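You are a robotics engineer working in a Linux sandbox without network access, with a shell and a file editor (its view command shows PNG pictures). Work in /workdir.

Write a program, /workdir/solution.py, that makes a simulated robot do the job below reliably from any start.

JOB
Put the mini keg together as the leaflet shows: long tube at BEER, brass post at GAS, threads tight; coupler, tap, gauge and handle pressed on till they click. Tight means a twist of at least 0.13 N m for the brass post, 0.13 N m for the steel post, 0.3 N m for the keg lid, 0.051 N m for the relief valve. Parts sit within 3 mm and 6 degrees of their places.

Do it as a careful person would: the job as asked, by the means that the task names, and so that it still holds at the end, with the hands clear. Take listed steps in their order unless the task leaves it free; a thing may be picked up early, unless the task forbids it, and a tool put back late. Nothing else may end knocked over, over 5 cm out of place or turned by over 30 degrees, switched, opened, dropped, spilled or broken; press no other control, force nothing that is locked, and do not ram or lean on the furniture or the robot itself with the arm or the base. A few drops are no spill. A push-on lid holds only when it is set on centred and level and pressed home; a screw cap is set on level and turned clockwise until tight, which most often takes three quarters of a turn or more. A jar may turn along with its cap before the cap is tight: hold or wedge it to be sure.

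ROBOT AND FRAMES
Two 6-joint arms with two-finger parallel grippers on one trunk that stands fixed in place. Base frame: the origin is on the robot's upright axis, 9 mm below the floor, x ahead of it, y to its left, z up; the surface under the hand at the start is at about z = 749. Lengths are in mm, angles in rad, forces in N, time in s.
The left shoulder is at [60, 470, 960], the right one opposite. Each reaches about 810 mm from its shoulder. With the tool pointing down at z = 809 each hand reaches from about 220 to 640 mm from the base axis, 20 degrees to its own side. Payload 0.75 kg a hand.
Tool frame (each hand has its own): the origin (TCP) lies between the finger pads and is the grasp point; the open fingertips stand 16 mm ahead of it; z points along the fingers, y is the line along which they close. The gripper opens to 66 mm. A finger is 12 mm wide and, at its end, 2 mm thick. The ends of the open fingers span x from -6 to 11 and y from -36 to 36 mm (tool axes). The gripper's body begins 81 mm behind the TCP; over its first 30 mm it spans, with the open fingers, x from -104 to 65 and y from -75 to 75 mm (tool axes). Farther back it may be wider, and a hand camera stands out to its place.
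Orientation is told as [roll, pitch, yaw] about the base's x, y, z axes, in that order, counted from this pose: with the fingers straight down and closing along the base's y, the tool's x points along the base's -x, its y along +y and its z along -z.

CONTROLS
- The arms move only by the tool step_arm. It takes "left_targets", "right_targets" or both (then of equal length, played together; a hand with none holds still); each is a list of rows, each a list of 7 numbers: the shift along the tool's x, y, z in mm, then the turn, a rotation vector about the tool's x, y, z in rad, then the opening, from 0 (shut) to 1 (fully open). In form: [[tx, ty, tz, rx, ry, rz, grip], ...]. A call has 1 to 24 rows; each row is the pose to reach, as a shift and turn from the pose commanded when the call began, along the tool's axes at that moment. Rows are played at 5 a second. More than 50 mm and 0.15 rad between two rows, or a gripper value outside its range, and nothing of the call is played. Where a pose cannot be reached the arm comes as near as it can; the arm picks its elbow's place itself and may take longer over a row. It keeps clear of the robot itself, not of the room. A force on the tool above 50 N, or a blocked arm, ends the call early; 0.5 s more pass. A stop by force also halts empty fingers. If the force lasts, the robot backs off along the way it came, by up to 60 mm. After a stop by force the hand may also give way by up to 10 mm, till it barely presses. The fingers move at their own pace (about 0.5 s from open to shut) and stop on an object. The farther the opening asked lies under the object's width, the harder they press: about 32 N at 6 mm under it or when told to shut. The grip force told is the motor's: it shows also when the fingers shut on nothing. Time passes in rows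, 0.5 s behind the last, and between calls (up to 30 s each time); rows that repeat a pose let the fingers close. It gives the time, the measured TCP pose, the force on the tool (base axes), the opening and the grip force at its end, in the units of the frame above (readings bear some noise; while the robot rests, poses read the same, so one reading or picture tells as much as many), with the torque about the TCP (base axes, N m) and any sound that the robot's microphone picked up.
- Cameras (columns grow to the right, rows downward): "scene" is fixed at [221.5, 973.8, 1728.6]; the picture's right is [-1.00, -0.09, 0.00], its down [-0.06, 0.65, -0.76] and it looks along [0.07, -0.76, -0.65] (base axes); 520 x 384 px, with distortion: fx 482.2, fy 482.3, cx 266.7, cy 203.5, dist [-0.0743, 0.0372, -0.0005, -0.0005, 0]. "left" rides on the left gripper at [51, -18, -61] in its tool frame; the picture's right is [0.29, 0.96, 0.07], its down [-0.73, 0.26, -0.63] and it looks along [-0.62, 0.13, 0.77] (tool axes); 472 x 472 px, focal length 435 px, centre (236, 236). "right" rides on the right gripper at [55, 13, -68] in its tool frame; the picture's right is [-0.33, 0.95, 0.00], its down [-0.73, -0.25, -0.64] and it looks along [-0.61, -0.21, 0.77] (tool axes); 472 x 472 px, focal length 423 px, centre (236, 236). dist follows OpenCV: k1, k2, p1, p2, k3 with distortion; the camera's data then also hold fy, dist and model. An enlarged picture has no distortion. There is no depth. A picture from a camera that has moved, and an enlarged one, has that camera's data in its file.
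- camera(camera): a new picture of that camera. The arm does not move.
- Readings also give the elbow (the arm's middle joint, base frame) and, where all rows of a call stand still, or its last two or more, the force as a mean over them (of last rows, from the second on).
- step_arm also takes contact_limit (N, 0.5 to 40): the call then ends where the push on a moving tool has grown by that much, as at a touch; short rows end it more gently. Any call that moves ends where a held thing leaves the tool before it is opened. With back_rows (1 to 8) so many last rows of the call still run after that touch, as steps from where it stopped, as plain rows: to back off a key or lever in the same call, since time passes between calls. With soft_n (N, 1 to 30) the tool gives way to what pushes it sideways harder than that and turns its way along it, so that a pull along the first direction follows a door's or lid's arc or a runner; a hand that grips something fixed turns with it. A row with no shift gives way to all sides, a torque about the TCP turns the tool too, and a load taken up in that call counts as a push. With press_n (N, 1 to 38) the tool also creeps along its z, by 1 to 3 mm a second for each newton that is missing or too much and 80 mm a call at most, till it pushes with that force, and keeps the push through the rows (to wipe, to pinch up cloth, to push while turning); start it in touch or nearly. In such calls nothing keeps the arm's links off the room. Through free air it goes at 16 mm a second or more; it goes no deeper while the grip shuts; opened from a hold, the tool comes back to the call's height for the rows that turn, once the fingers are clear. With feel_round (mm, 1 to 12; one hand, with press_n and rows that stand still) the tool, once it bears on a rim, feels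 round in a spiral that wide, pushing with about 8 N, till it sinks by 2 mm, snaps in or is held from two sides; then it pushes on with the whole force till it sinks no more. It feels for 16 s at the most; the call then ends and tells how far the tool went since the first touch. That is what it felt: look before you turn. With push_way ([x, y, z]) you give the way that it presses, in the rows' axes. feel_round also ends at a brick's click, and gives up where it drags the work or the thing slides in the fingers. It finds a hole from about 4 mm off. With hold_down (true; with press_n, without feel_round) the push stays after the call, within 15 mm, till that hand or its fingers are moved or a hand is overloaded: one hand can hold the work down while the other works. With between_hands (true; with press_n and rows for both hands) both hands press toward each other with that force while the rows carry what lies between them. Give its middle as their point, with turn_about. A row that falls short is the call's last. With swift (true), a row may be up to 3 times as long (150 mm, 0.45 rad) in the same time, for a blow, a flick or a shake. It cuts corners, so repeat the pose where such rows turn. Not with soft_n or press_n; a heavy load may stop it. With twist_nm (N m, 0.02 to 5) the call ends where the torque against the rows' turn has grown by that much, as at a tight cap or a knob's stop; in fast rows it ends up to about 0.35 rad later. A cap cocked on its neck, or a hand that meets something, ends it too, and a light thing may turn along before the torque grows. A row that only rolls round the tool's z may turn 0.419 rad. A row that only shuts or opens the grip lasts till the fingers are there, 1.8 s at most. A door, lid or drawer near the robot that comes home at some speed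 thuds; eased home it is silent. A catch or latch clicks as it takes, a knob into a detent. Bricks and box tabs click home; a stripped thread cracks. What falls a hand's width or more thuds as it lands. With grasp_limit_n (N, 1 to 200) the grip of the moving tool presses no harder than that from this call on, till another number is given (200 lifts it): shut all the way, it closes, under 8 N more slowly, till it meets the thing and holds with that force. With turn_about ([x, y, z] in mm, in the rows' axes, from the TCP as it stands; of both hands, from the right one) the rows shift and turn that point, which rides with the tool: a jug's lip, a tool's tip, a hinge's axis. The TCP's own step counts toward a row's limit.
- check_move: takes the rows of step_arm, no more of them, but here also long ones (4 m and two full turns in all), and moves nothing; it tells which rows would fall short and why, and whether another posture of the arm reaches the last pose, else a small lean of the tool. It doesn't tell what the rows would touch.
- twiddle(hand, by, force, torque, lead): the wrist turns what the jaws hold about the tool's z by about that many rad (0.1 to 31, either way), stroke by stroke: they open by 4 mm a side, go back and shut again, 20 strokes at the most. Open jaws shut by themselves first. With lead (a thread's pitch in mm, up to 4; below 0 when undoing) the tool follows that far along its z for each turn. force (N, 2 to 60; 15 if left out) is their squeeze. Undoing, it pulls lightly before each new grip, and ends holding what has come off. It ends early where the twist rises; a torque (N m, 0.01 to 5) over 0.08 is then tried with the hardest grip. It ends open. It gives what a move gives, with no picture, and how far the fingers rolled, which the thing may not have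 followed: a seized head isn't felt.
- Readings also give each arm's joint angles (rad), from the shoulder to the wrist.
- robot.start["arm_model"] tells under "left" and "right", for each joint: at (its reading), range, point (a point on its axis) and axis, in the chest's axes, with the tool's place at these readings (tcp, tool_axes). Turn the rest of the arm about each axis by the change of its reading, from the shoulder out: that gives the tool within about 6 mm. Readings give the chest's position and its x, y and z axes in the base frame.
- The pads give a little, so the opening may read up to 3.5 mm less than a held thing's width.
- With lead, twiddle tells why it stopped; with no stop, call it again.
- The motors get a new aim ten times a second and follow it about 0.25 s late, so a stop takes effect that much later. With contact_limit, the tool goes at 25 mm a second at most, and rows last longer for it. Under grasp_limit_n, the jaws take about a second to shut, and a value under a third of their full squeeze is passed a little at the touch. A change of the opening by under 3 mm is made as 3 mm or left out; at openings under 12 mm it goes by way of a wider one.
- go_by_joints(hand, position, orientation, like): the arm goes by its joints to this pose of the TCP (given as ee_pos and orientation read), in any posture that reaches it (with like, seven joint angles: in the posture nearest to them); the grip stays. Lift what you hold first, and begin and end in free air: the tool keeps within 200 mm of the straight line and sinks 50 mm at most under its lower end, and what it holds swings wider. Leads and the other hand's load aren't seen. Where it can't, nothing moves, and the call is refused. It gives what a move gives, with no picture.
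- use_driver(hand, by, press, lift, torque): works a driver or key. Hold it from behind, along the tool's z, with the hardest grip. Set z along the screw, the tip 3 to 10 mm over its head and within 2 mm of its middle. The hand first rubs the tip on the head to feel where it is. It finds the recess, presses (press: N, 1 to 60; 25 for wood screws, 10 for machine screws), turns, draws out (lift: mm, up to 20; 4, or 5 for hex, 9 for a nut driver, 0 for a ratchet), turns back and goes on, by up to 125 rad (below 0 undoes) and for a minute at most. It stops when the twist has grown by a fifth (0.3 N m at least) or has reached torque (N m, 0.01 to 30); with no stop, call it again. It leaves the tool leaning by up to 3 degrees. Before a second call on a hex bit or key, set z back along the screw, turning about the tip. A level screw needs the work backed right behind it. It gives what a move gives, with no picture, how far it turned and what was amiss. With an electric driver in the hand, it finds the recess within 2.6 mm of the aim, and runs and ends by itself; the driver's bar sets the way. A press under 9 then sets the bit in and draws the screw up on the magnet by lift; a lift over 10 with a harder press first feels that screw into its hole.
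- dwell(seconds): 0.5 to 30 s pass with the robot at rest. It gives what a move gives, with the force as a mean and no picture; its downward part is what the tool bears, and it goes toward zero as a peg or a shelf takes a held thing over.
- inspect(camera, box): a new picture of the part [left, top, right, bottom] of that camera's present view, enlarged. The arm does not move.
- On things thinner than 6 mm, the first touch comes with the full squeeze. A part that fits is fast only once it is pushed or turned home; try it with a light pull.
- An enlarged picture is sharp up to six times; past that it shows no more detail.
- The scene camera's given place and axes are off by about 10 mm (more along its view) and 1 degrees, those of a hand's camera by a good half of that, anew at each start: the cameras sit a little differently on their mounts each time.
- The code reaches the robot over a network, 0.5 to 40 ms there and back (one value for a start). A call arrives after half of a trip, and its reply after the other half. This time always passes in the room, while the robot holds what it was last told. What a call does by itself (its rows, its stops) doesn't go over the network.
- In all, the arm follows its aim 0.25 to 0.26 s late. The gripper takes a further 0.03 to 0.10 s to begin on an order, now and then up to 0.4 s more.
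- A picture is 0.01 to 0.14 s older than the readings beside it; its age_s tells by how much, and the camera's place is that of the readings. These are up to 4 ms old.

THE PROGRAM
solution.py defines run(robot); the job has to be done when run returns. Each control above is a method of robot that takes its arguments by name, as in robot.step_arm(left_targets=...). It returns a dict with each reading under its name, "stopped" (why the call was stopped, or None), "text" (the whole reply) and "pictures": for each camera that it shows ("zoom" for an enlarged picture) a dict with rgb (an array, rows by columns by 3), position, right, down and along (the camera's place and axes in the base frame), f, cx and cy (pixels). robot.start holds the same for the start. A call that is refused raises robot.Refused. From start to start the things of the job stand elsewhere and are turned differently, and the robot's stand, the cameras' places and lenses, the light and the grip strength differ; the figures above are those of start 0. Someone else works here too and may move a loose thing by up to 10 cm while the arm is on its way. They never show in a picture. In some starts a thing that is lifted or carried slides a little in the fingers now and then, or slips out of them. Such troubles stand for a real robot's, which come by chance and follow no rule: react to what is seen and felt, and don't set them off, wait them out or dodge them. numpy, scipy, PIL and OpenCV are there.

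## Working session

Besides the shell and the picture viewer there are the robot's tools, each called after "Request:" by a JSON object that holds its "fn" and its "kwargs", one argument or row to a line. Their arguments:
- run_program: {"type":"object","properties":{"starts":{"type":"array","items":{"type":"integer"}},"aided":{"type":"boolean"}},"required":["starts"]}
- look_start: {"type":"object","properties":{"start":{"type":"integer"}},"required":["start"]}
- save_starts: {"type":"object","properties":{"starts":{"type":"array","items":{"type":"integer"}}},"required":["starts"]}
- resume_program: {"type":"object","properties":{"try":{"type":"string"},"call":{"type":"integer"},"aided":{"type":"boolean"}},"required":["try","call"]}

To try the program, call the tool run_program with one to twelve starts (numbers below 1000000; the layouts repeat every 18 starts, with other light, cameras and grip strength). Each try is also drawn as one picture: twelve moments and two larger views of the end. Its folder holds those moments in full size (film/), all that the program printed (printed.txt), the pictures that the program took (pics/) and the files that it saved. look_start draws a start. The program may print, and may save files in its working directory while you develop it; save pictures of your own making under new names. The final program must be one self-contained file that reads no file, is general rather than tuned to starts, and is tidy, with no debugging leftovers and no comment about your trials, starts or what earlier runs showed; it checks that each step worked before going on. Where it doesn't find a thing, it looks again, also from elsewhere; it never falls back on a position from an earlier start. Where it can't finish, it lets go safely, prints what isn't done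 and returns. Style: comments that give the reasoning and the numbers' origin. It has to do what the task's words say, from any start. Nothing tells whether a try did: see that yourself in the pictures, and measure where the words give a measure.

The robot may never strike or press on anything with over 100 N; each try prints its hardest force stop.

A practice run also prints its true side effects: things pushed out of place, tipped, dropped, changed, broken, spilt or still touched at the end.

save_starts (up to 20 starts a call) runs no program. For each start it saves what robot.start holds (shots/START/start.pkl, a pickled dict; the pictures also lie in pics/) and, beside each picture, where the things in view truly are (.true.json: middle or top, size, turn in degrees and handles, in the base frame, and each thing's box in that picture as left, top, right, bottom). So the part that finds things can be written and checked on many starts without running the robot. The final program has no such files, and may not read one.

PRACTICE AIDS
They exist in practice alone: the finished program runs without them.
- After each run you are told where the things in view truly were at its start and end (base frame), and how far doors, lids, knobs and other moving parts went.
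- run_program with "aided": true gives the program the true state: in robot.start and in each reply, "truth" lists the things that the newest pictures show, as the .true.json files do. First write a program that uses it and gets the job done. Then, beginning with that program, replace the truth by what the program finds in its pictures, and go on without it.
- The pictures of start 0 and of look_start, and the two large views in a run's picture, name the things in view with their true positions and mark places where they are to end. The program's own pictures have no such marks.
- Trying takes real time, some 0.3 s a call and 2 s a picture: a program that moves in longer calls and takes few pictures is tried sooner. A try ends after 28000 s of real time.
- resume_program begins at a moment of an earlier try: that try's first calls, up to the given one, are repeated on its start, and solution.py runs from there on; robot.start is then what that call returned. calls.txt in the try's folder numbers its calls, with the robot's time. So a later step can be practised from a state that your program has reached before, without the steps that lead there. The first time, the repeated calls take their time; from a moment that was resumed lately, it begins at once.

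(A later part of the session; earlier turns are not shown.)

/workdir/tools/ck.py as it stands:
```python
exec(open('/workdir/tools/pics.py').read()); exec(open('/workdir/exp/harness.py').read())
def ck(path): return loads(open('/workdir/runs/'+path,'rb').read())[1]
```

```bash
cd /workdir && cat src/45_arm.py src/25_parts.py
```

```text
# ---------------------------------------------------------------------------
# Driving one arm.
# ---------------------------------------------------------------------------
STIFFNESS = np.array([70, 300, 300, 12, 45, 10])  # N m a radian, from the torques read against the joints' lags
# How far the readings trail the commands, fitted to free moves: each joint's sag for a metre of lever that elbow, wrist
# and tool have about it, and its friction, which grows by a share of that sag.
SAG = np.array([(0, 0, 0), (25, 23, 17), (0, 11, 10), (0, 0, 41), (0, 0, 20), (0, 0, 0)]) * 1e-3
FRICTION, LOAD_FRICTION = np.array([2.6, 8.2, 6.5, 2.3, 3.2, 2.7]) * 1e-3, np.array([0, 0.5, 0.15, 0.1, 0.5, 0])


def camera_pose(data):
    u, _, v = np.linalg.svd(np.array([data["right"], data["down"], data["along"]], float).T)
    return pose(u @ v, data["position"])


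def legs(postures):
    """The stretches between postures. A straight wrist can't tell its two rolls apart, so it passes that alone."""
    points = [postures[0]]
    for start, end in zip(postures, postures[1:]):
        if start[4] * end[4] < 0:
            straight = start + (end - start) * start[4] / (start[4] - end[4])
            points += [straight + np.eye(6)[4] * np.sign(joints[4]) * STRAIGHT_WRIST for joints in (start, end)]
        points.append(end)
    return list(zip(points, points[1:]))


class Arm:
    """One arm with its gripper and camera.

    The robot reads and commands poses of an ideal arm (self.ideal); the calibrated
    chain (self.chain) tells where the tool truly is. Joint readings link the two.
    """

    def __init__(self, robot, side, room):
        self.robot, self.side, self.room = robot, side, room
        self.sign = 1 if side == "left" else -1
        self.signs = np.array([-self.sign, 1, 1, -self.sign, 1, -self.sign])  # the left arm counts its rolls the other way
        self.shoulder = np.array([60.0, 470.0 * self.sign, 960.0])
        self.ideal = self.chain = Chain(self.shoulder)
        self.held = None
        self.engaged = False  # whether the fingers are round or on something
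        self.balked = False  # whether its last journey was cut short
        self.way = np.zeros(6)  # the direction in which each joint was last driven
        self.lead = np.zeros(6)
        self.read(robot.start)
        self.command = self.joints - self.lag(self.joints, self.way)
        self.opening = self.width
        self.lens = robot.camera(camera=side)["pictures"][side]
        self.mount = self.given_mount = inv(self.tool) @ camera_pose(self.lens)
        room.arms.append(self)

    def read(self, reply):
        side = self.side
        T = pose(Rotation.from_euler("xyz", reply[side + "_orientation"]).as_matrix() @ DOWN, reply[side + "_ee_pos"])
        coarse = np.delete(reply[side + "_joint angles"], 2) * self.signs  # the pose is read more finely than these
        self.joints = self.ideal.nearest(T, coarse) if abs(coarse[4]) > 0.05 else coarse
        self.force, self.torque = np.array(reply[side + "_contact_force"]), np.array(reply[side + "_torque"])
        self.width, self.reply = reply[side + "_grip_width"], reply
        if self.held:
            self.held.T = self.tool @ self.held.in_hand
        if self.room.at_work and "snap" in str(reply.get("heard")):
            self.room.at_work.clicked = True

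    @property
    def eye(self):
        return apply(self.tool, self.mount[:3, 3])

    @property
    def tool(self):
        return self.chain.tool(self.joints)

    def lag(self, joints, way):
        """Reading less command, for joints that were driven that way."""
        elbow, wrist, T = self.ideal.links(joints + 1e-3 * np.eye(7, 6))
        heights = np.c_[elbow[:, 2], wrist[:, 2], T[:, 2, 3]]
        sag = ((heights[6] - heights[:6]) * SAG).sum(1)
        return sag - way * (FRICTION + LOAD_FRICTION * np.abs(sag))

    def call(self, control, **arguments):
        try:
            self.read(control(**arguments))
        except self.robot.Refused as refusal:
            raise Trouble(f"the {self.side} arm was refused a move: {refusal}") from None
        return self.reply

    def step(self, poses, **options):
        """One call of step_arm through poses of the ideal arm."""
        back = inv(self.ideal.tool(self.command))
        rows = [[*(back @ T)[:3, 3], *rotvec(back @ T), min(self.opening / WIDEST, 1.0)] for T in poses]
        return self.call(self.robot.step_arm, **{self.side + "_targets": np.array(rows).tolist()}, **options)

    def follow(self, path, rest=0, **options):
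        """Drive through the postures, leading each joint by its friction. Gives why it stopped early, or None."""
        commands, last = [self.command], self.joints
        for joints in path:
            moving = np.abs(joints - last) > 5e-4
            self.way = np.where(moving, np.sign(joints - last), self.way)
            last = np.where(moving, joints, last)
            goal = np.where(last != self.joints, last - self.lag(last, self.way), self.command)
            # A row may span 50 mm and 0.15 rad; the joints are also kept slow.
            size = difference(self.ideal.tool(goal), self.ideal.tool(commands[-1]))
            count = int(max(norm(size[:3]) / 46, norm(size[3:]) / 0.14, np.abs(goal - commands[-1]).max() / 0.2)) + 1
            commands += list(np.linspace(commands[-1], goal, count + 1)[1:])
        commands = commands[1:] + commands[-1:] * rest
        start = self.joints
        for first in range(0, len(commands), 24):
            batch = np.array(commands[first:first + 24])
            stopped = self.step(self.ideal.tool(batch), **options)["stopped"]
            self.command = batch[-1]
            if stopped or np.abs(self.joints - self.command).max() > 0.15:
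                self.forget_command()
                return stopped or "the arm did not follow"
        # Rows count from the robot's last command, which is never told: keep its estimate in step.
        self.command = self.command + 0.5 * (last != start) * (self.joints - last)
        return None

    def forget_command(self):
        """After a stop the robot commands the pose that it measures."""
        self.way, self.command = np.zeros(6), self.joints

    def drive(self, path, rest=0):
        stopped = self.follow(path, rest)
        if stopped:
            raise Trouble(f"the {self.side} arm was stopped: {stopped}")

    def line(self, T, step=12.0, rest=0):
        """Go straight toward the pose T, as far as the joints allow."""
        path = self.chain.line(self.joints, T, step)
        smooth = np.abs(np.diff(path, axis=0, prepend=[self.joints])).max(1) < 1.0
        self.drive(path[np.minimum.accumulate(smooth & (leeway(path) > -0.1))], rest)

    def hop(self, command):
        """Go to a near command by the joints. That ends within 0.3 mm of the same place each time; rows scatter by 1 mm."""
        T = self.ideal.tool(command)
        self.call(self.robot.go_by_joints, hand=self.side, position=T[:3, 3].tolist(),
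                  orientation=Rotation.from_matrix(T[:3, :3] @ DOWN).as_euler("xyz").tolist(),
                  like=np.insert(command * self.signs, 2, 0).tolist())
        self.command = command
        if self.reply["stopped"]:
            self.forget_command()
            raise Trouble(f"the {self.side} arm was stopped: {self.reply['stopped']}")

    def reach(self, T, near=None):
        """The posture for a pose that is like the present posture, or like the one given."""
        near = self.joints if near is None else near
        joints = self.chain.nearest(T, near)
        if leeway(joints) < -0.06 or np.abs(joints - near)[:5].max() > 1.5:
            raise Trouble(f"the {self.side} arm does not reach the work")
        return joints

    def aim(self, T, point, onward, tolerance, tries=5):
        """Come to the pose T so that a point of the tool is exact, ready to glide on in the direction onward.

        Every joint takes a run-up from the side it will come from, so its friction
        lags it alike each time, and the miss of one try corrects the next.
        """
        goal = self.reach(T)
        behind = self.chain.nearest(shifted(T, -3 * onward), goal)
        self.way = np.where(goal >= behind, 1, -1)
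        self.lead = self.lag(goal, self.way)
        run_up = behind - self.way * 0.007 + self.lead - self.lag(goal, -self.way)
        for attempt in range(tries):
            self.hop(run_up - self.lead)
            self.hop(goal - self.lead)
            miss = apply(self.tool, point) - apply(T, point)
            log("   aim", miss)
            if norm(miss - 0.6 * (miss @ onward) * onward) < tolerance:
                break
            if norm(miss) > 15:
                raise Trouble(f"something is in the {self.side} arm's way")
            self.lead = self.lead + np.clip(self.joints - goal, -0.02, 0.02) * (0.6 if attempt else 1.0)

    def glide(self, T):
        """Go on to a near pose with the lead that the last aim found."""
        self.hop(self.reach(T) - self.lead)

    def haul(self, T):
        """Go to a near pose in any direction."""
        goal = self.reach(T)
        self.reverse(np.where(np.abs(goal - self.joints) > 0.004, np.sign(goal - self.joints), self.way))
        self.hop(goal - self.lead)

    def reverse(self, way):
        """Change the lead for joints that are now to be driven another way."""
        self.lead = self.lead + self.lag(self.joints, way) - self.lag(self.joints, self.way)
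        self.way = way

    def levers(self, joints, point):
        """Each joint's torque (N m) for a newton that a point of the tool presses down with."""
        heights = carried(np.r_[point, 0][None], self.chain.tool(joints + 1e-3 * np.eye(7, 6)))[:, 0, 2]
        return heights[6] - heights[:6]

    def bear(self, T, point, force):
        """Press straight down with a point of the tool, keeping the pose T but for its height.

        The joints are springs, so each is commanded on by its share of the load. A command that just lies
        deeper would load them unevenly, and tilt the tool and shove the keg.
        """
        goal = self.reach(shifted(T, EZ * (apply(self.tool, point) - apply(T, point))))
        levers = self.levers(goal, point)
        self.reverse(np.where(np.abs(levers) > 0.03, np.sign(levers), self.way))
        give = (self.joints - goal) * [0, 0, 0, 1, 1, 0]
        self.lead = self.lead + 0.5 * (give - np.clip(give, -0.008, 0.008))
        self.hop(goal - self.lead + force * levers / STIFFNESS)

    def relax(self):
        """Command the place where the arm is, so that it neither creeps on nor springs when it lets go."""
        self.way = np.zeros(6)
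        self.lead = self.lag(self.joints, self.way)
        with contextlib.suppress(Trouble):  # a stop relaxes it just as well
            self.hop(self.joints - self.lead)

    def roll(self, angle, step, **options):
        """Turn the last joint alone. Gives why it stopped early, or None."""
        count = int(abs(angle) / step) + 1
        commands = np.linspace(self.command, self.command + np.eye(6)[5] * angle, count + 1)[np.r_[1:count + 1, count]]
        for first in range(0, len(commands), 24):
            batch = commands[first:first + 24]
            if self.step(self.ideal.tool(batch), **options)["stopped"]:
                self.forget_command()
                break
            self.command = batch[-1]
        return self.reply["stopped"]

    def grip(self, opening, **options):
        self.opening = opening
        return self.step([self.ideal.tool(self.command)] * 2, **options)

    def balls(self, joints, opening=None, load=None):
        """Balls that cover gripper, load and arm in the postures."""
        elbow, wrist, T = self.chain.links(np.atleast_2d(joints))
        local = GRIPPER + GRIPPER_SPREAD * np.reshape(max(self.width, self.opening) if opening is None else opening, (-1, 1, 1))
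        if load is not None:
            local = np.vstack([local[0], load])
        links = np.stack([elbow + (end - elbow) * share for end in (wrist, self.shoulder) for share in np.arange(0, 1, 0.17)], 1)
        return np.concatenate([carried(local, T), np.concatenate([links, np.full(links.shape[:2] + (1,), 40)], -1)], 1)

    def clearance(self, joints, ignore=(), opening=None, load=None, enough=60.0):
        """For each posture, how far the arm is from the room and from the other arm."""
        balls = self.balls(joints, opening, load)
        gaps = self.room.clearance(balls, ignore, enough)
        for other in self.room.arms:
            if other is not self and other not in ignore:
                theirs = other.balls(other.joints)[0]
                near = balls[:, :, 1] * other.sign > (theirs[:, 1] * other.sign).min() - 110 - enough
                apart = np.full(near.shape, np.inf)
                apart[near] = (cdist(balls[near][:, :3], theirs[:, :3]) - theirs[:, 3]).min(1) - balls[near][:, 3]
                gaps = np.minimum(gaps, apart.min(1) - 30)  # the robot refuses to bring its arms much nearer than that
        return gaps

    def sweep(self, start, end):
        """Postures evenly spaced in the joints, a row apart."""
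        tools = self.chain.tool(np.linspace(start, end, 9))
        shift = norm(np.diff(tools[:, :3, 3], axis=0)).max() * 8
        turn = np.linalg.norm(np.diff(tools[:, :3, :3], axis=0), axis=(1, 2)).max() * 8 / np.sqrt(2)
        return np.linspace(start, end, int(max(shift / 40, turn / 0.13, np.abs(end - start).max() / 0.18)) + 2)[1:]

    def route(self, goal, margin=35.0):
        """The legs of a free way to a posture: straight in the joints if it can be, else by way of postures higher up."""
        load = carried(self.held.balls, self.held.in_hand) if self.held else None
        ends = np.array([self.joints, goal])
        end_places, end_gaps = self.chain.tool(ends)[:, :3, 3], self.clearance(ends, load=load)

        def free(start, end):
            path = self.sweep(start, end)
            path = np.linspace(start, end, 2 * len(path) + 1)
            if outreach(path).min() < min(0.2, outreach(ends).min() - 0.01):
                return False
            # Near an end that is itself close to something, the margin grows with the distance from that end.
            away = norm(self.chain.tool(path)[:, None, :3, 3] - end_places)
            return np.all(self.clearance(path, load=load) >= np.minimum((end_gaps - 2 + 0.2 * away).min(1), margin))

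        chance = self.room.chance
        for attempt in np.roll(np.arange(300), -60 * self.balked):
            vias = ends + chance.normal(0, 0.004 * attempt ** 0.8, (2, 6)) * [1, 1, 1, 2, 2, 2]
            vias[:, 1] -= chance.uniform(0.5, 1) * min(0.07 + 0.03 * attempt, 0.8) / (1 + 3 * (attempt % 3 == 0))  # this lifts the hand
            way = legs([ends[0], *vias, goal] if attempt else ends)
            sound = leeway(vias).min() > 0 and np.abs(vias[:, 4]).min() > STRAIGHT_WRIST
            if (sound or not attempt) and all(free(*leg) for leg in way):
                return way
        raise NoWay(f"the {self.side} arm has no free way")

    def travel(self, goal, rest=2):
        way, path, self.balked = self.route(goal), [], True
        for start, end in way:
            if start[4] * end[4] < 0:
                self.drive(path)
                self.hop(self.command + end - start)
                path = []
            else:
                path += list(self.sweep(start, end))
        self.drive(path, rest)
        self.balked = False

    def look(self, point=None, span=0.0):
        """A picture, enlarged so as to show span mm round the point."""
        camera = self.tool @ self.mount
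        full = self.lens["rgb"].shape[0]
        corner, size = np.zeros(2), full
        if point is not None:
            local = apply(inv(camera), point)
            depth = max(local[2], 20.0)
            size = int(np.clip(span * self.lens["f"] / depth, full / 6, full))
            middle = local[:2] / depth * self.lens["f"] + [self.lens["cx"], self.lens["cy"]]
            corner = np.clip(middle - size / 2, 0, full - size)
        corner = corner.astype(int)
        reply = self.robot.inspect(camera=self.side, box=np.r_[corner, corner + size].tolist())
        picture = Picture(reply["pictures"]["zoom"], camera)
        cover_fingers(picture, self.room.arms)
        return picture


def cover_fingers(picture, arms, holder=None):
    """Mark the fingers as unseen. Of the holder's, only one that stands in front of what it holds."""
    picture.free[:], picture.cache = 1, {}
    for arm in arms:
        for side, finger in zip((1, -1), fingers(arm.width)):
            corners = apply(arm.tool, np.vstack([finger[:4], finger[:4] + 1.4 * (finger[4:] - finger[:4])]))
            behind = arm is holder and side * apply(inv(arm.tool), picture.eye)[1] < arm.width / 2
            if not behind and apply(inv(picture.camera), corners)[:, 2].min() > 1:
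                picture.cover(corners)
# ---------------------------------------------------------------------------
# The parts, measured in close-up pictures of the smallest kit. All parts of a
# kit share one scale, which the calibration finds. A part's origin is the middle
# of the end that goes on first, and its z points up once it is fitted. Barb,
# spout and dial point along -y. The keg's origin is the middle of its top face,
# and its x points from GAS to BEER.
# ---------------------------------------------------------------------------
PORT, KEG_HEIGHT, KEG_RADIUS = 62.8, 143.6, 91.9


def rod(start, end, radius, rim, colour):
    way = np.subtract(end, start)
    rows = [(radius, 0, 0, colour), (radius, norm(way), rim, colour), (0, norm(way), 0, colour)]
    return Solid(rows, pose(swing(EZ, unit(way)), start))


def port_shape(x, colour):
    return Solid([(17.57, 0, 1, colour), (12.83, 0, 0.4, "steel"), (12.83, 1.7, 0, "steel"), (12.33, 2.2, 0.4, "steel"),
                  (6.85, 2.2, 0, "steel"), (6.85, 10.28, 0, "steel"), (5.95, 11.18, 0.3, "steel"),
                  (4.24, 11.18, 1, "hole"), (4.24, 0, 0, "hole")], at(x, 0, 0))


def tube_shape(length):
    return [Solid([(0, 0, 0, "steel"), (3.79, 0, 0.5, "steel"), (3.79, length - 1.93, 0, "steel"),
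                   (6.485, length - 1.93, 0.5, "steel"), (6.485, length, 1, "steel"), (3.4, length, 0.6, "hole"),
                   (3.4, length - 9, 0, "hole")])]


def post_shape(metal):
    return [Solid([(7.47, 0, 0, metal), (10.5, 0, 0.7, metal), (10.5, 13.24, 0.7, metal), (9.14, 13.24, 0, metal)], sides=6),
            Solid([(7.47, 8, 0, "hole"), (7.47, 0, 1, metal), (9.14, 0, 0, metal), (9.14, 13.24, 0.3, metal),
                   (9.14, 23.14, 1, "black"), (9.14, 24.86, 1, metal), (9.14, 30.38, 0, metal), (7.87, 31.55, 0.3, metal),
                   (4.18, 31.55, 0.7, "hole"), (4.18, 27, 0, "hole")])]


def socket_body(colour):
    return Solid([(10.78, 15, 0, "hole"), (10.78, 0, 1, colour), (15.1, 0, 0.7, colour), (15.1, 11.48, 0.5, colour),
                  (13.23, 11.48, 0, colour), (13.23, 18.78, 0.3, colour), (13.23, 40.18, 0.3, colour),
                  (10.46, 43.09, 0.3, colour), (3.75, 43.09, 0.3, "steel"), (3.75, 53, 0, "steel"),
                  (3.15, 53.64, 0.4, "steel"), (0, 53.64, 0, "steel")])


SHAPES = {
    "keg": [Solid([(0, -KEG_HEIGHT, 0, "black"), (90.4, -KEG_HEIGHT, 0, "black"), (KEG_RADIUS, -142.1, 0, "black"),
                   (KEG_RADIUS, -122.6, 0, "black"), (90.26, -121.6, 0.5, "steel")]
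                  + [(80.81 + 9.45 * np.cos(a), 9.45 * (np.sin(a) - 1), 0, "steel") for a in np.linspace(0, np.pi / 2, 6)]
                  + [(22.69, 0, 0, "steel"), (22.69, 15.97, 0, "steel"), (21.93, 16.87, 0.4, "steel"),
                     (19.72, 16.87, 1, "hole"), (19.72, 0, 0, "hole")]),
            port_shape(-PORT, "yellow"), port_shape(PORT, "black")],
    "short tube": tube_shape(44.89),
    "long tube": tube_shape(143.2),
    "poppet": [Solid([(0, 0, 0, "steel"), (1.3, 0, 0, "steel"), (2.3, 1, 0.3, "steel"), (2.3, 5.55, 0, "steel"),
                      (4.7, 5.55, 0, "steel"), (5.25, 6.1, 0.3, "steel"), (5.25, 8.05, 0.3, "steel"), (5.2, 19.45, 1, "red"),
                      (5.2, 21.39, 0.2, "red"), (3.6, 23.1, 0, "red"), (2.9, 23.1, 1, "steel"), (2, 25.87, 0.4, "steel"),
                      (0, 25.87, 0, "steel")])],
    "brass post": post_shape("brass"),
    "steel post": post_shape("steel"),
    "seal": [Solid([(23.72, 0.3, 0, "red"), (24, 0, 0, "red"), (27.45, 0, 0, "red"), (27.75, 0.3, 0, "red"),
                    (27.75, 4.45, 0, "red"), (27.45, 4.75, 0.3, "red"), (24, 4.75, 0.3, "red"), (23.72, 4.45, 0, "red"),
                    (23.72, 0.3, 0, "red"), (24, 0, 0, "red")])],
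    "lid": [Solid([(23, 0, 0, "steel"), (27.8, 0, 0.5, "steel"), (27.8, 14.79, 1, "steel"), (26.2, 17.02, 1, "steel"),
                   (3.78, 17.02, 0, "steel"), (3.78, 23.2, 0, "steel"), (3.1, 23.95, 0.3, "steel"), (0, 23.95, 0, "steel")])],
    "valve": [Solid([(4.2, 6, 0, "hole"), (4.2, 0, 1, "blue"), (8.95, 0, 0.7, "blue"), (9.03, 8.3, 0.2, "blue"),
                     (9.03, 16.01, 0.5, "blue"), (5.62, 19.98, 0.5, "blue"), (1.68, 19.98, 0.7, "steel"),
                     (1.68, 24.92, 0.4, "steel"), (0, 24.92, 0, "steel")])],
    "coupler": [socket_body("grey"), rod((0, -12, 31.46), (0, -28.64, 31.46), 4.35, 0.5, "steel")],
    "tap": [socket_body("black"), rod((0, -12, 32.63), (0, -36.78, 32.63), 3.82, 0, "steel"),
            rod((0, -36.78, 32.63), (0, -44.23, 18.09), 3.82, 0.5, "steel")],
    "gauge": [Solid([(4.4, 8, 0, "hole"), (4.4, 0, 1, "brass"), (8.19, 0, 0.7, "brass"), (8.19, 11.06, 0.7, "brass"),
                     (5.82, 11.06, 0, "brass"), (5.82, 16, 0, "brass")]),
              Solid([(0, -8.57, 0, "black"), (17.21, -8.57, 0.4, "black"), (19.1, -6.68, 0.4, "black"),
                     (19.1, 8.57, 1, "white"), (0, 8.57, 0, "white")], pose(rx(np.pi / 2), (0, 0, 34.54)))],
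    "handle": [Solid([(4.2, 8, 0, "hole"), (4.2, 0, 1, "steel"), (8.15, 0, 0.7, "steel"), (8.15, 11.03, 1, "wood"),
                      (11.5, 55.51, 0, "wood"), (10.49, 60.23, 0.2, "wood"), (6.84, 62.93, 0.2, "wood"),
                      (0, 62.93, 0, "wood")])],
    "rack": [box(199.7, 57, 28.5)],
    "board": [box(209.1, 66.6, 9.5), box(65, 4.7, 17, -66, 10.5), box(65, 4.7, 17, -66, -10.5),
              rod((10, 0, 9.5), (10, 0, 19), 3.8, 1, "wood"), rod((76, 0, 9.5), (76, 0, 19), 3.8, 1, "wood")],
}
SLOTS = (-78, -26, 26, 78)  # the rack's holes
RACKED = {"short tube": 4, "long tube": 4, "poppet": 23}  # how high over the table these stand in them

# How a part can rest: its axis' tilt from upright and its spin about that axis, in degrees.
RESTS = {
    "short tube": [(0, 0), (86.4, 0), (180, 0)], "long tube": [(0, 0), (88.9, 0)], "poppet": [(0, 0), (90, 0)],
    "brass post": [(0, 0), (90, 0), (180, 0)], "steel post": [(0, 0), (90, 0), (180, 0)], "seal": [(0, 0)], "lid": [(0, 0)],
    "valve": [(0, 0), (90, 0)], "coupler": [(0, 0), (93.4, 20), (93.4, 160)], "tap": [(0, 0), (93.8, 14), (93.8, 166)],
    "gauge": [(0, 0), (90, 90), (90, -90)], "handle": [(0, 0), (86.4, 0)],
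}
# Where the fingers may pinch a part: the height on its axis, the width there, and what speaks against it. The short
# tube's flange, the posts' hexagon and the gauge's rim and stem hold less steadily than the rest.
POST_PINCHES = [(23.5, 18.3, 0), (7, 21, 1), (7, 23.8, 1)]
SOCKET_PINCHES = [(34, 26.45, 0), (26, 26.45, 0), (19.5, 26.45, 0), (7, 30.2, 0)]
PINCHES = {
    "short tube": [(27, 7.58, 0), (30, 7.58, 0), (34, 7.58, 0), (32, 11.6, 3)], "long tube": [(122, 7.58, 0)],
    "poppet": [(17, 10.5, 0)], "brass post": POST_PINCHES, "steel post": POST_PINCHES, "seal": [(6.3, 4.5, 0)],
    "lid": [(9, 55.6, 0)], "valve": [(11, 18.05, 0)], "coupler": SOCKET_PINCHES, "tap": SOCKET_PINCHES,
    "gauge": [(34.5, 17.14, 0), (34.5, 38.2, 0.3), (7.5, 16.4, 1)], "handle": [(35, 20.3, 0)],
}
SEAL_WALL = 25.6  # the soft seal stays round only if it is pinched by its wall, this far from its axis
POINTED = ("coupler", "tap", "gauge")  # the parts whose spin shows in the leaflet's view from above
TOPPLY = ("long tube", "poppet")  # these do not stand by themselves

# The leaflet's steps. Each seat has its x on the keg and three heights of the part's origin over the keg's top: where
# it first meets its seat, where the fingers let it go, and where it ends once it has dropped, been screwed or clicked.
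Seat = collections.namedtuple("Seat", "name x entry loose home")
SEATS = [Seat("long tube", PORT, 11.2, -99, -130.1), Seat("short tube", -PORT, 11.2, -5, -31.8),
         Seat("poppet", -PORT, 13.1, 7.5, 7.5), Seat("poppet", PORT, 13.1, 7.5, 7.5),
         Seat("brass post", -PORT, 33.5, 6.6, 2.3), Seat("steel post", PORT, 33.5, 6.6, 2.3),
         Seat("seal", 0, 21, 15.5, 0), Seat("lid", 0, 16.9, 9.5, 4.4), Seat("valve", 0, 28.4, 26.2, 21.4),
         Seat("coupler", -PORT, 34, 17.1, 16.3), Seat("tap", PORT, 34, 17.1, 16.3),
         Seat("gauge", -PORT, 70, 60, 59.4), Seat("handle", PORT, 70, 60, 59.4)]
# Threads: the twist that the job asks for (N m), the fingertips' height on the part, and the squeeze (N) for running it down.
THREADS = {"brass post": (0.13, 18, 10), "steel post": (0.13, 18, 10), "lid": (0.3, 6, 9), "valve": (0.051, 5, 7)}
# Push fits: the height of the face that the fingertips press on, and how far they are open there, to clear a stud.
PUSHES = {"coupler": (43.09, 13), "tap": (43.09, 13), "gauge": (53.64, 4), "handle": (62.93, 3)}
```

```bash
cd /workdir && cat src/40_room.py src/62_looking.py; sed -n 60,109p src/35_chain.py
```

```text
# ---------------------------------------------------------------------------
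# What stands on the table, and how far an arm is from it.
# ---------------------------------------------------------------------------
STAND = 185.0  # the robot's own platform reaches this far ahead, as check_move shows


class Trouble(Exception):
    """A step did not work."""


class Lost(Trouble):
    """A part is not in the fingers as it should be."""


class NoWay(Trouble):
    """An arm finds no free way to a posture."""


class Unreachable(Trouble):
    """No grasp brings a part to where it should go."""


class Thing:
    """A part or an obstacle. While a hand holds it, in_hand is its pose in that tool's frame."""

    def __init__(self, name, shape, T=np.eye(4)):
        self.name, self.shape, self.T = name, shape, T
        self.in_hand = None
        self.extent = max(solid.extent for solid in shape)

    @property
    def place(self):
        return self.T[:3, 3]

    def distance(self, points):
        local = apply(inv(self.T), points)
        return np.min([solid.distance(local) for solid in self.shape], axis=0)


def sized(name, scale):
    return placed(SHAPES[name], np.eye(4), scale)


class Part(Thing):
    def __init__(self, seat, scale):
        super().__init__(seat.name, sized(seat.name, scale))
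        self.seat = seat
        self.clicked = self.done = False
        self.skin, self.normals, self.colours = map(np.concatenate, zip(*[solid.surface(1.2) for solid in self.shape]))
        self.length = self.skin[:, 2].max()
        self.middle = EZ * self.length / 2
        self.shunned = []  # the arms and grasps that failed to pick it up
        self.perched = False  # whether it was just seen sitting wrongly on its seat
        self.cramped = False  # whether the hands lacked the room to get at it
        # Points on the rims and along the axis stand for the part when it is carried past things.
        around = spins(EZ, np.arange(8) * np.pi / 4)[..., 0]
        points = np.vstack([apply(solid.frame, np.vstack([around * r + EZ * z for r, z in zip(solid.r, solid.z)]
                                                         + [EZ * z for z in np.arange(solid.z.min(), solid.z.max(), 15)]))
                            for solid in self.shape])
        points = points[np.unique(np.round(points / 4), axis=0, return_index=True)[1]]
        self.balls = np.c_[points, np.zeros(len(points))]
        # Its resting poses on the level z = 0, with the middle of its axis over the origin.
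        turns = [ry(tilt) @ rz(spin) for tilt, spin in np.radians(RESTS[self.name])]
        self.rests = [pose(R, [-R[0, 2] * self.length / 2, 0, -(self.skin @ R[2]).min()]) for R in turns]

    @property
    def centre(self):
        return apply(self.T, self.middle)


class Room:
    def __init__(self):
        self.table = 760.0  # the highest that the task allows, till the calibration has measured it
        self.scale = 1.07  # the middle of the kits' sizes, likewise
        self.things = [Thing("stand", [box(400, 1600, 140)], at(STAND - 205, 0, 700)),
                       Thing("mast", [box(400, 600, 1200)], at(-250, 0, 700))]
        self.keg = Thing("keg", sized("keg", self.scale), at(450, 0, 749 + KEG_HEIGHT * self.scale))  # till it is seen
        self.things.append(self.keg)
        # What may stand on a table that has not been surveyed: parts up to the long tube's height, and the leaflet behind.
        self.unknown = [Thing("parts", [box(700, 1500, 190)], at(540, 0, 760)), Thing("far", [box(300, 1500, 290)], at(760, 0, 760))]
        self.arms = []
        self.holders = []  # the rack and the drying board
        self.parts = []  # in the leaflet's order; those whose places are known are also among the things
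        self.fitted = []  # the parts that are on their seats
        self.top = self.backdrop = None  # where the table's top is, and what stands behind it
        self.at_work = None  # the part that is being fitted
        self.chance = np.random.default_rng(0)

    @property
    def loose(self):
        return [part for part in self.parts if part not in self.fitted]

    @contextlib.contextmanager
    def unsurveyed(self):
        """Keep the arms high for a while."""
        self.things += self.unknown
        try:
            yield
        finally:
            self.forget(*self.unknown)

    def forget(self, *things):
        self.things = [thing for thing in self.things if thing not in things]

    def seat_pose(self, seat, height):
        return self.keg.T @ at(seat.x * self.scale, 0, height * self.scale)

    def move_keg(self, T):
        for thing in self.fitted:
            thing.T = T @ inv(self.keg.T) @ thing.T
        self.keg.T = T

    def clearance(self, balls, ignore=(), enough=60.0):
        """For each set of balls, the smallest distance to the table and to what is not in a hand."""
        gaps = np.minimum(balls[..., 2] - balls[..., 3] - self.table, enough) if "table" not in ignore else (
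            np.full(balls.shape[:-1], enough))
        for thing in self.things:
            if thing.in_hand is None and thing not in ignore:
                near = norm(balls[..., :3] - thing.place) - balls[..., 3] < thing.extent + enough
                if near.any():
                    gaps[near] = np.minimum(gaps[near], thing.distance(balls[near][:, :3]) - balls[near][:, 3])
        return gaps.min(-1)

    def solids(self, point, ignore=()):
        """The solids, in the base frame, that may hide what a camera looks for near the point."""
        return [solid.placed(thing.T) for thing in self.things if thing not in ignore and thing.name in SHAPES
                and (thing is self.keg or thing.distance(point) < 70) for solid in thing.shape]


def carried(balls, T):
    """The balls at each of the poses T."""
    points = balls[..., :3] @ np.swapaxes(T[..., :3, :3], -1, -2) + T[..., None, :3, 3]
    return np.concatenate([points, np.broadcast_to(balls[..., 3:], points.shape[:-1] + (1,))], -1)
# ---------------------------------------------------------------------------
# Finding things: where to look from, and what to make of the pictures.
# ---------------------------------------------------------------------------
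def park(arm):
    """Fold the arm back over its own side of the table, where the other never comes."""
    home = np.array([-0.15 * arm.sign, -0.55, 2.0, 0, 1.3, 0])
    if norm((arm.joints - home)[:3]) > 0.1:
        arm.travel(home, rest=0)


def other_arm(arm):
    return next(other for other in arm.room.arms if other is not arm)


def arms_near(room, point):
    return sorted(room.arms, key=lambda arm: norm(arm.shoulder - point))


def free_arm(room, point):
    """The nearer arm with an empty hand, once the other is out of its way."""
    arm = next(arm for arm in arms_near(room, point) if not arm.held)
    park(other_arm(arm))
    return arm


def viewpoints(arm, point, elevation, ignore, beside, far):
    """Postures from which the camera sees the point, best at right angles to another line of sight."""
    room, other = arm.room, other_arm(arm)
    elevations = np.unique(np.clip(elevation + np.array([-0.45, -0.2, 0, 0.25, 0.55]), 0.15, 1.5))
    choices = np.array(list(itertools.product(far + np.array([0, 80, 180, 310]), SPINS, elevations)))
    rays = direction(choices[:, 1], choices[:, 2]).T
    sight = point + rays[:, None] * np.linspace(25, choices[:, 0], 25).T[..., None]
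    sight = np.concatenate([sight, np.zeros(sight.shape[:2] + (1,))], -1)
    theirs = other.balls(other.joints)[0]
    gaps = np.minimum(room.clearance(sight, [*ignore, *room.unknown, "table"], 25.0),
                      (cdist(sight[:, 1:].reshape(-1, 4)[:, :3], theirs[:, :3]) - theirs[:, 3]).reshape(len(sight), -1).min(1))
    costs = (25 - gaps) / 8 + choices[:, 0] / 300 + 2 * np.abs(choices[:, 2] - elevation)
    if beside is not None:
        costs += 4 * (rays @ unit(beside)) ** 2
    rolls = turns_about_z(SPINS[::2]) @ inv(arm.mount)
    tools = np.array([aimed(arm, eye, point, 0) @ arm.mount for eye in sight[:, -1, :3]])[:, None] @ rolls
    joints = arm.chain.solutions(tools)
    costs = costs[:, None, None] + 0.25 * norm(joints - arm.joints)
    usable = (leeway(joints) > 0.08) & (np.abs(joints[..., 4]) > 0.4) & (outreach(joints) > 0.25)
    joints = joints[usable][np.argsort(costs[usable])]
    for first in range(0, len(joints), 100):
        clear = np.flatnonzero(arm.clearance(joints[first:first + 100], opening=WIDEST) > 40)
        if len(clear):
            yield joints[first + clear[0]]


def watch(arm, point, elevation, ignore, beside=None, far=170.0):
    arm.opening = WIDEST
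    for joints in itertools.islice(viewpoints(arm, point, elevation, ignore, beside, far), 6):
        with contextlib.suppress(NoWay):
            return arm.travel(joints)
    raise Trouble(f"the {arm.side} camera has no view of the work")


def calibrate(room):
    calibration, keg = Calibration(room), room.keg
    with room.unsurveyed():
        for arm in room.arms:
            park(arm)
            if not calibration.see_fingers(arm):
                watch(arm, np.array([350, room.chance.uniform(200, 500) * arm.sign, room.table]), 1.3, [], far=400)
                if not calibration.see_fingers(arm):  # against another background
                    raise Trouble(f"the {arm.side} camera does not see its fingers")
        for arm in room.arms:
            for x, y, elevation in ((450, 0, 1.0), (380, -150, 1.2), (380, 150, 1.2), (550, 0, 1.3), (450, 330, 1.1), (450, -330, 1.1)):
                if not calibration.sightings[arm]:
                    guess = np.array([x, y, keg.place[2]]) if calibration.first_guess is None else keg.place + [0, y / 6, 0]
                    watch(arm, guess, elevation, [keg], far=430)
                    calibration.see_keg(arm, keg)
            if not calibration.sightings[arm]:
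                raise Trouble("the keg is not found")
            for joints in calibration.views(arm, keg, 12):
                with contextlib.suppress(Trouble):
                    arm.travel(joints)
                    calibration.see_keg(arm, keg)
            park(arm)
    misfit = calibration.residuals(calibration.values).std()  # about 0.8 when all is well
    log("cal", room.scale, room.table, keg.place, misfit, [len(s) for s in calibration.sightings.values()])
    if misfit > 1.8 or min(map(len, calibration.sightings.values())) < 9:
        raise Trouble("the views of the keg disagree")


def refit_keg(room, pictures, reach=8.0):
    """Follow the keg, which slides and turns a little when it is worked on. Gives whether it was seen."""
    keg, start = room.keg, room.keg.T
    for turn in (0, -0.12, 0.12, -0.24, -0.36, -0.48):  # screwing turns it clockwise
        room.move_keg(start @ pose(rz(turn)))
        fit = locate(pictures, keg.shape, keg.T, reach, spread([reach, reach, 0.01], [1e-4, 1e-4, 0.08]), room.solids(keg.place, [keg]))
        log("  keg", fit.score, fit.count, difference(fit.T, start)[[0, 1, 5]])
        if fit.score > 0.5:
            break
    room.move_keg(pose(rz(heading(fit.T[:3, 0])), np.r_[fit.T[:2, 3], start[2, 3]]) if fit.score > 0.5 else start)
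    return fit.score > 0.5


def find_keg(room):
    """Look at the keg where it was; if it is not there, search from farther and farther."""
    keg, beside = room.keg, None
    for far in (280, 400, 450, 500):
        arm = free_arm(room, keg.place)
        watch(arm, keg.place, 1.1, [keg, *room.fitted], beside, far)
        picture = arm.look(keg.place, far)
        beside = (picture.eye - keg.place) * [1, 1, 0]
        fit = spot_keg(room, picture)
        if fit.score > 0.4:
            room.move_keg(pose(rz(heading(fit.T[:3, 0])), picture.on_level(picture.project(fit.T[:3, 3]), keg.place[2])))
        if refit_keg(room, [picture]):
            return
    raise Trouble("the keg is not found")


def close_ups(room, point, span, ignore, far):
    """Two pictures of a place, from directions as different as can be."""
    arm, pictures = free_arm(room, point), []
    for _ in range(2):
        watch(arm, point, 0.9, ignore, pictures[0].eye - point if pictures else None, far)
        pictures.append(arm.look(point, span))
    return pictures


def overlap(part, T, other, theirs):
    apart = cdist(apply(T, part.skin[::20]), apply(theirs, other.skin[::20]))
    return min(apart.min(0).mean(), apart.min(1).mean()) < 9


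def allot(missing, finds):
    """Share out the places where something was seen among the missing parts, so that the fits add up best."""
    places = []
    for part, fit in sorted(finds, key=lambda find: -find[1].score):
        fits = next((fits for first, T, fits in places if overlap(part, fit.T, first, T)), {})
        if not fits:
            places.append((part, fit.T, fits))
        fits.setdefault(part.name, fit)
    gains = np.array([[fits[part.name].score - LIKELY if part.name in fits else 0 for *_, fits in places] for part in missing])
    return {missing[i]: places[j][2][missing[i].name] for i, j in zip(*linear_sum_assignment(-gains)) if gains[i, j] > 0}


def survey(room):
    """Map the table, and find the loose parts whose places are not known."""
    pictures = []
    for arm in room.arms:
        park(arm)
    with room.unsurveyed():
        for arm in room.arms:
            for x, y in ((330, 540), (330, 320), (330, 100), (600, 100), (600, 320), (600, 540)):
                scatter = np.r_[room.chance.uniform(-40, 40, 2), 0]  # another survey sees behind other things
                watch(arm, np.array([x, y * arm.sign, room.table]) + scatter, 1.5, room.things, far=430)
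                pictures.append(arm.look())
            park(arm)
        plan = TableMap(room, pictures)
        room.forget(*room.holders, room.backdrop, *(part for part in room.loose if part.in_hand is None and plan.lacks(part)))
        room.top, room.backdrop = plan.top, Thing("backdrop", [Backdrop(plan.behind)], at(0, 0, room.table))
        seen = filter(plan.find_holder, (Thing(name, sized(name, room.scale)) for name in ("rack", "board")))
        room.holders = list({holder.name: holder for holder in [*room.holders, *seen]}.values())
        room.things += [room.backdrop, *room.holders]
        # Each spot is the point under it, how far round it to search, and the picture's middle height and span.
        spots = []
        for holder in room.holders:
            places, look = (SLOTS, (7, 45, 100)) if holder.name == "rack" else ((-66, 0, 66), (36, 20, 140))
            spots += [(apply(holder.T, EX * x * room.scale), *look) for x in places]
        spots += [(foot, 30, 15, 140) for foot in plan.spots()]
        spots += [(apply(room.keg.T, 55 * direction(angle, 0)), 40, 15, 160) for angle in SPINS[3::6]]
        missing = [part for part in room.loose if part not in room.things]
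        finds, chosen = [], {}
        for foot, reach, height, span in spots:
            sure = [part for part, fit in chosen.items() if fit.score > SURE]
            if len(sure) == len(missing):
                break
            with contextlib.suppress(Trouble):
                views = close_ups(room, foot + EZ * height, span, room.loose + room.holders, 320)
                log("SPOT", foot.round(1).tolist(), reach)
                for part in {part.name: part for part in missing}.values():
                    fit = recognise(room, views, part, foot, reach)
                    if fit.score > 0.15:
                        log("   ", part.name, fit.score, np.array(fit.parts), fit.count, apply(fit.T, part.middle))
                    if fit.score > LIKELY and not any(overlap(part, fit.T, other, other.T)
                                                      for other in room.loose + room.fitted if other not in missing):
                        finds.append((part, fit))
            chosen = allot(missing, finds)
    for part, fit in chosen.items():
        log("found", part.name, fit.score, apply(fit.T, part.middle), fit.T[2, :3])
        part.T = fit.T
        room.things.append(part)


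def examine(room, part):
    """Measure a loose part's pose from near by. Gives whether it is where it was."""
    foot = np.r_[part.centre[:2], room.keg.place[2] if part.centre[2] > room.keg.place[2] else room.table]
    pictures = close_ups(room, part.centre, part.length + 70, [part], 170 + part.length / 2)
    fit = recognise(room, pictures, part, foot, 7 if part.name in RACKED and part.T[2, 2] > 0.9 else 22)
    log("examine", part.name, fit.score, np.array(getattr(fit, "parts", 0)), difference(fit.T, part.T)[:3], fit.T[2, :3])
    if fit.score > LIKELY:
        part.T = fit.T
    else:
        room.forget(part)
    return fit.score > LIKELY
        """The postures for the tool poses that are in range and keep the wrist bent."""
        joints = self.solutions(T).reshape(-1, 6)
        return joints[(leeway(joints) > 0) & (np.abs(joints[:, 4]) > STRAIGHT_WRIST)]

    def nearest(self, T, near):
        """The posture for T with the wrist bent the same way as in another."""
        return self.solutions(T)[int(near[4] < 0)]

    def line(self, start, T, step=12.0):
        """The postures along the straight way from a posture to the pose T."""
        first = self.tool(start)
        way = difference(T, first)
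        count = int(max(norm(way[:3]) / step, norm(way[3:]) / 0.08)) + 1
        path = [start]
        for share in np.arange(1, count + 1) / count:
            path.append(self.nearest(nudged(first, way * share), path[-1]))
        return np.array(path[1:])


def leeway(joints):
    return np.minimum(joints - LOWEST, HIGHEST - joints).min(-1)


def outreach(joints):
    """The sine of the wrist's lean from right over the shoulder. Near zero, rows lose the waist's angle."""
    return np.sin(joints[..., 1] + (joints[..., 2] + CRANK) / 2)


def fingers(opening):
    """The corners of the two fingers' front 41 mm, from their outlines in the hand cameras."""
    corners = np.array([(-1.8, 0, 16), (8.3, 0, 16), (8.3, 1.6, 16), (-1.8, 1.6, 16),
                        (-15.9, 3.84, -25), (15, 3.84, -25), (16.5, 19.5, -25), (-13.9, 19.5, -25)])
    return [(corners + EY * opening / 2) * [1, side, 1] for side in (1, -1)]


def gripper_balls():
    """Balls (x, y, z, radius in the tool frame) that cover the shut gripper, and how they move as it opens."""
    balls = []
    for side, finger in zip((0.5, -0.5), fingers(0)):
        ends = [np.vstack([end, (end[[0, 2]] + end[[1, 3]]) / 2]) for end in (finger[:4], finger[4:])]
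        for share in (0, 0.15, 0.35, 0.6, 0.9, 1.3, 1.75):
            balls += [(*point, 0, side) for point in ends[0] + share * (ends[1] - ends[0])]
    balls += [(x, y, -96, 17, 0) for x in (-16, 16) for y in (-61, -31, 0, 31, 61)]  # the fingers' rail
    balls += [(55, y, z, 15, 0) for y in (-12, 12) for z in (-75, -95)]  # the camera
    balls += [(x, 0, -115, 30, 0) for x in (-45, -85)]  # the bracket opposite it
    balls = np.array(balls + [(0, 0, z, 40, 0) for z in (-130, -165, -200)])
    return balls[:, :4], np.outer(balls[:, 4], [0, 1, 0, 0])


GRIPPER, GRIPPER_SPREAD = gripper_balls()
```

```bash
cd /workdir && cat tools/ck2.py tools/T tools/L exp/job.py tools/build.py
```

```text
exec(open('/workdir/tools/ck.py').read())
import time
log=lambda *a:print(*[round(float(x),2) if isinstance(x,(float,np.floating)) else x for x in a])
def fresh(path):
    room=ck(path)
    room.parts[:2]=sorted(room.parts[:2],key=lambda p:p.name)
    for i,old in enumerate(room.parts):
        new=Part(SEATS[i],room.scale); new.T=old.T; old.__dict__=new.__dict__
    return room
def at_call(run,cp,n):
    """room as believed at picture call n"""
    room=fresh('%s/ck_%s.pkl'%(run,cp)); a,b=run.split('_start'); d,C,looks,F=load_run(a+':'+b)
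    r=[c[3] for k,c in sorted(C.items()) if k<=n and 'left_ee_pos' in c[3]][-1]
    for arm in room.arms: arm.held=None; arm.read(r)
    left=list(room.parts); room.forget(*room.parts)
    for name,T,h in looks[n]['things']:
        if name=='keg': room.keg.T=T
        p=next((p for p in left if p.name==name),None)
        if p:
            left.remove(p); p.T=T; p.in_hand=None; room.things.append(p)
            if h: arm=min(room.arms,key=lambda a:norm(a.tool[:3,3]-p.centre)); arm.held=p; p.in_hand=inv(arm.tool)@T
    return room,(lambda *ns:[get_pic(looks,F,k) for k in ns])
def why(room,p,k=3):
    g=Grasps(room,p); T=p.T@g.poses
    for arm in room.arms:
        c,J=reach_costs(arm,T,opening_for(g.widths),LIFT,room.things+['table']); ok=np.flatnonzero(np.isfinite(c)); print(arm.side,len(ok),sorted(set(np.degrees(np.arccos(-g.poses[ok,2,2])).round().tolist())))
        if len(ok):
            b=arm.balls(J[ok],opening_for(g.widths[ok])); b[...,3]+=np.where(b[...,3]>0,6,0)
            G={t if t=='table' else t.name:room.clearance(b,[o for o in room.things+['table'] if o is not t]) for t in room.things+['table'] if t is not p}
            m=np.min(list(G.values()),0)
            for i in np.argsort(-m)[:k]: print('   ',c[ok[i]].round(1),np.degrees(np.arccos(-g.poses[ok[i],2,2])).round(),apply(g.poses[ok[i]],PINCH).round(),{n:float(v[i].round(1)) for n,v in G.items() if v[i]<8})
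            c2,_=reach_costs(arm,T,opening_for(g.widths),LIFT,[p]); print('  free',np.isfinite(c2).sum())
#!/bin/bash
# T RUN: troubles
for d in /workdir/runs/$1_start*; do echo "== ${d##*start}"; grep -h "TROUBLE\|=====\|>> " $d/log.txt | grep -v "twist\|snap" | sed -E 's/^(#[0-9]+) [0-9]+/\1/; s/TROUBLE the /!/; s/===== //; s/  */ /g; s/arm was refused a move: it found no way there; nothing moved/REFUSED/' | cut -c1-110 | uniq | tr '\n' '|'; echo; done
#!/bin/bash
# L RUN START FROM TO
awk -v a=$3 -v b=$4 '{n=substr($1,2)+0} n>=a&&n<=b' /workdir/runs/$1_start$2/log.txt | sed -E 's/  */ /g; s/\[ /[/g; s/ \]/]/g; s/^(#[0-9]+) [0-9]+/\1/; s/([0-9]+\.[0-9]{2})[0-9]+/\1/g' | cut -c1-150
TN={'short tube':'short gas tube','long tube':'long dip tube','poppet':'poppet','brass post':'brass post','steel post':'steel post','seal':'lid seal','lid':'keg lid','valve':'relief valve','coupler':'gas coupler','tap':'beer tap','gauge':'pressure gauge','handle':'tap handle','keg':'mini keg'}
STOP=None
def tr(robot,*names):
    if not robot.truth: return
    robot.camera(camera='scene')
    for n in names: log('TRUTH',n,[(t['centre'],t['yaw'],t['tilt'],t['foot_top_z']) for t in robot.truth.get(TN[n],[])])
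def main(robot,room):
    if room is None:
        room=Room(); [Arm(robot,s,room) for s in('left','right')]; room.stage=0
    try:
        if room.stage<1: persist(room,calibrate); room.stage=1; checkpoint('cal',room)
        if room.stage<2:
            persist(room,find_parts); room.stage=2; checkpoint('found',room)
            miss=[p.name for p in room.parts if p not in room.things]
            if miss: print('missing',miss)
        if STOP=='found': return
        if room.stage<3: persist(room,place_keg); room.stage=3; tr(robot,'keg'); checkpoint('keg',room)
        if STOP=='keg': return
        for i,part in enumerate(room.parts):
            if part.done: continue
            log('=====',part.name); persist(room,fit_up_to,part); tr(robot,part.name,'keg'); checkpoint('p%d'%i,room)
            if STOP==i: return
        print('DONE')
    except Trouble as t: print('GAVE UP',t,room.at_work and room.at_work.name)
    withdraw(room)
#!/usr/bin/env python3
"""build.py exp/eN.py [checkpoint file] -> dev solution.py"""
import sys,glob,base64
s='\n\n'.join(open(f).read() for f in sorted(glob.glob('/workdir/src/*.py')))+'\n\n'+open('/workdir/exp/harness.py').read()
for a in sys.argv[1:]:
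    s+='\nRESUME=%r\n'%base64.b64encode(open(a,'rb').read()) if a.endswith('.pkl') else '\n'+open(a).read()
compile(s,'solution.py','exec'); open('/workdir/solution.py','w').write(s)
```

```bash
cd /workdir && tools/T 038 | grep -A1 "== 21\|== 26" | cut -c1-1200; cat exp/harness.py
```

```text
== 21
#253 long tube|#308 short tube|#369 poppet|#419 poppet|#481 >> step_arm None {'heard': 'thud'}|#488 !poppet does not sit on its seat |#618 TROUBLE no grasp brings the poppet to its place |#625 TROUBLE no grasp brings the poppet to its place |#632 TROUBLE no grasp brings the poppet to its place |#639 TROUBLE no grasp brings the poppet to its place |
--
== 26
#252 long tube|#342 short tube|#397 !keg is no longer where it was |#443 poppet|#494 poppet|#547 !poppet does not sit on its seat |#678 TROUBLE no grasp brings the poppet to its place |#684 TROUBLE no grasp brings the poppet to its place |#690 TROUBLE no grasp brings the poppet to its place |#696 TROUBLE no grasp brings the poppet to its place |
# ===== DEV HARNESS =====
import pickle, io, time, base64, sys, zlib
np.set_printoptions(precision=3,suppress=True,linewidth=220)
_LOGF=None; SPY=None
def log(*a):
    global _LOGF
    if SPY is None: return
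    if _LOGF is None: _LOGF=open('log.txt','w',buffering=1)
    print('#%d %.0f'%(SPY.n,SPY.clock),*[round(float(x),3) if isinstance(x,(float,np.floating)) else x for x in a],file=_LOGF)
class Spy:
    def __init__(s,robot,n=0):
        s.r=robot; s.start=robot.start; s.Refused=robot.Refused; s.n=n; s.calls=[]; s.truth={}; s.clock=robot.start.get('clock',0); s.note(robot.start); s.looks={}
    def note(s,r):
        k={}
        for t in r.get('truth') or []: k.setdefault(t['name'],[]).append(t)
        s.truth.update(k)
    def __getattr__(s,name):
        f=getattr(s.r,name)
        def call(**k):
            try: r=f(**k)
            except s.Refused: log('REFUSED',name,np.round(k.get('like',0),2)); raise
            s.n+=1; s.note(r); s.clock=r.get('clock',s.clock)
            s.calls.append((s.n,name,k,{a:(b if a!='pictures' else {c:{x:y for x,y in p.items() if x!='rgb'} for c,p in b.items()}) for a,b in r.items()}))
            known=('stopped','text','clock','truth','pictures','taken')
            ex={a:b for a,b in r.items() if a not in known and not a.startswith(('left_','right_','chest')) and 'joints allow' not in a}
            if r['stopped'] or (ex and name not in('inspect','check_move','camera')): log('  >>',name,r['stopped'],ex)
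            return r
        return call
class _P(pickle.Pickler):
    def persistent_id(s,o):
        if isinstance(o,Spy): return 'SPY'
        if isinstance(o,type) and globals().get(o.__name__) is o and o.__module__==Spy.__module__: return o.__name__
        if isinstance(o,np.ndarray) and o.size>100000 and o.dtype==np.uint8: return 'BIG'
class _U(pickle.Unpickler):
    def persistent_load(s,i): return np.zeros((472,472,3),np.uint8) if i=='BIG' else globals()[i]
def dumps(o):
    b=io.BytesIO(); _P(b,4).dump(o); return zlib.compress(b.getvalue())
def loads(b): return _U(io.BytesIO(zlib.decompress(b))).load()
def checkpoint(name,state):
    SPY.dwell(seconds=0.5)
    open('ck_%s.pkl'%name.replace(' ','_'),'wb').write(dumps((SPY.n,state,SPY.truth))); log('CHECKPOINT',name,SPY.n)
_look=Arm.look
def _spy_look(s,*a,**k):
    p=_look(s,*a,**k); p.number=SPY.n
    SPY.looks[SPY.n]=dict(side=s.side,camera=p.camera,f=p.f,centre=p.centre,tool=s.tool,joints=s.joints,width=s.width,scale=s.room.scale,table=s.room.table,things=[(t.name,t.T,t.in_hand is not None) for t in s.room.things])
    return p
Arm.look=_spy_look
RESUME=None; BANK=None
def run(robot):
    global SPY
    SPY=Spy(robot); state=None; t0=time.process_time(); w0=time.time()
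    if RESUME:
        SPY.n,state,tr=loads(base64.b64decode(RESUME)); SPY.truth={**tr,**SPY.truth}
    elif BANK:
        key='%.0f_%.0f'%tuple(robot.start['left_ee_pos'][:2])
        _,state,tr=loads(open('/workdir/bank/%s_%s.pkl'%(key,BANK),'rb').read()); SPY.truth={**tr,**SPY.truth}
        for arm in state.arms:
            arm.read(robot.start); arm.way=np.zeros(6); arm.command=arm.joints-arm.lag(arm.joints,arm.way); arm.opening=arm.width
        state.parts[:2]=sorted(state.parts[:2],key=lambda p:p.name)
        for i,old in enumerate(state.parts):
            new=Part(SEATS[i],state.scale); new.T=old.T; old.__dict__=new.__dict__
    try: main(SPY,state)
    finally:
        pickle.dump((SPY.calls,SPY.looks),open('calls.pkl','wb')); print('calls',SPY.n,'clock',SPY.clock,'cpu %.0f'%(time.process_time()-t0),'wall %.0f'%(time.time()-w0))
```

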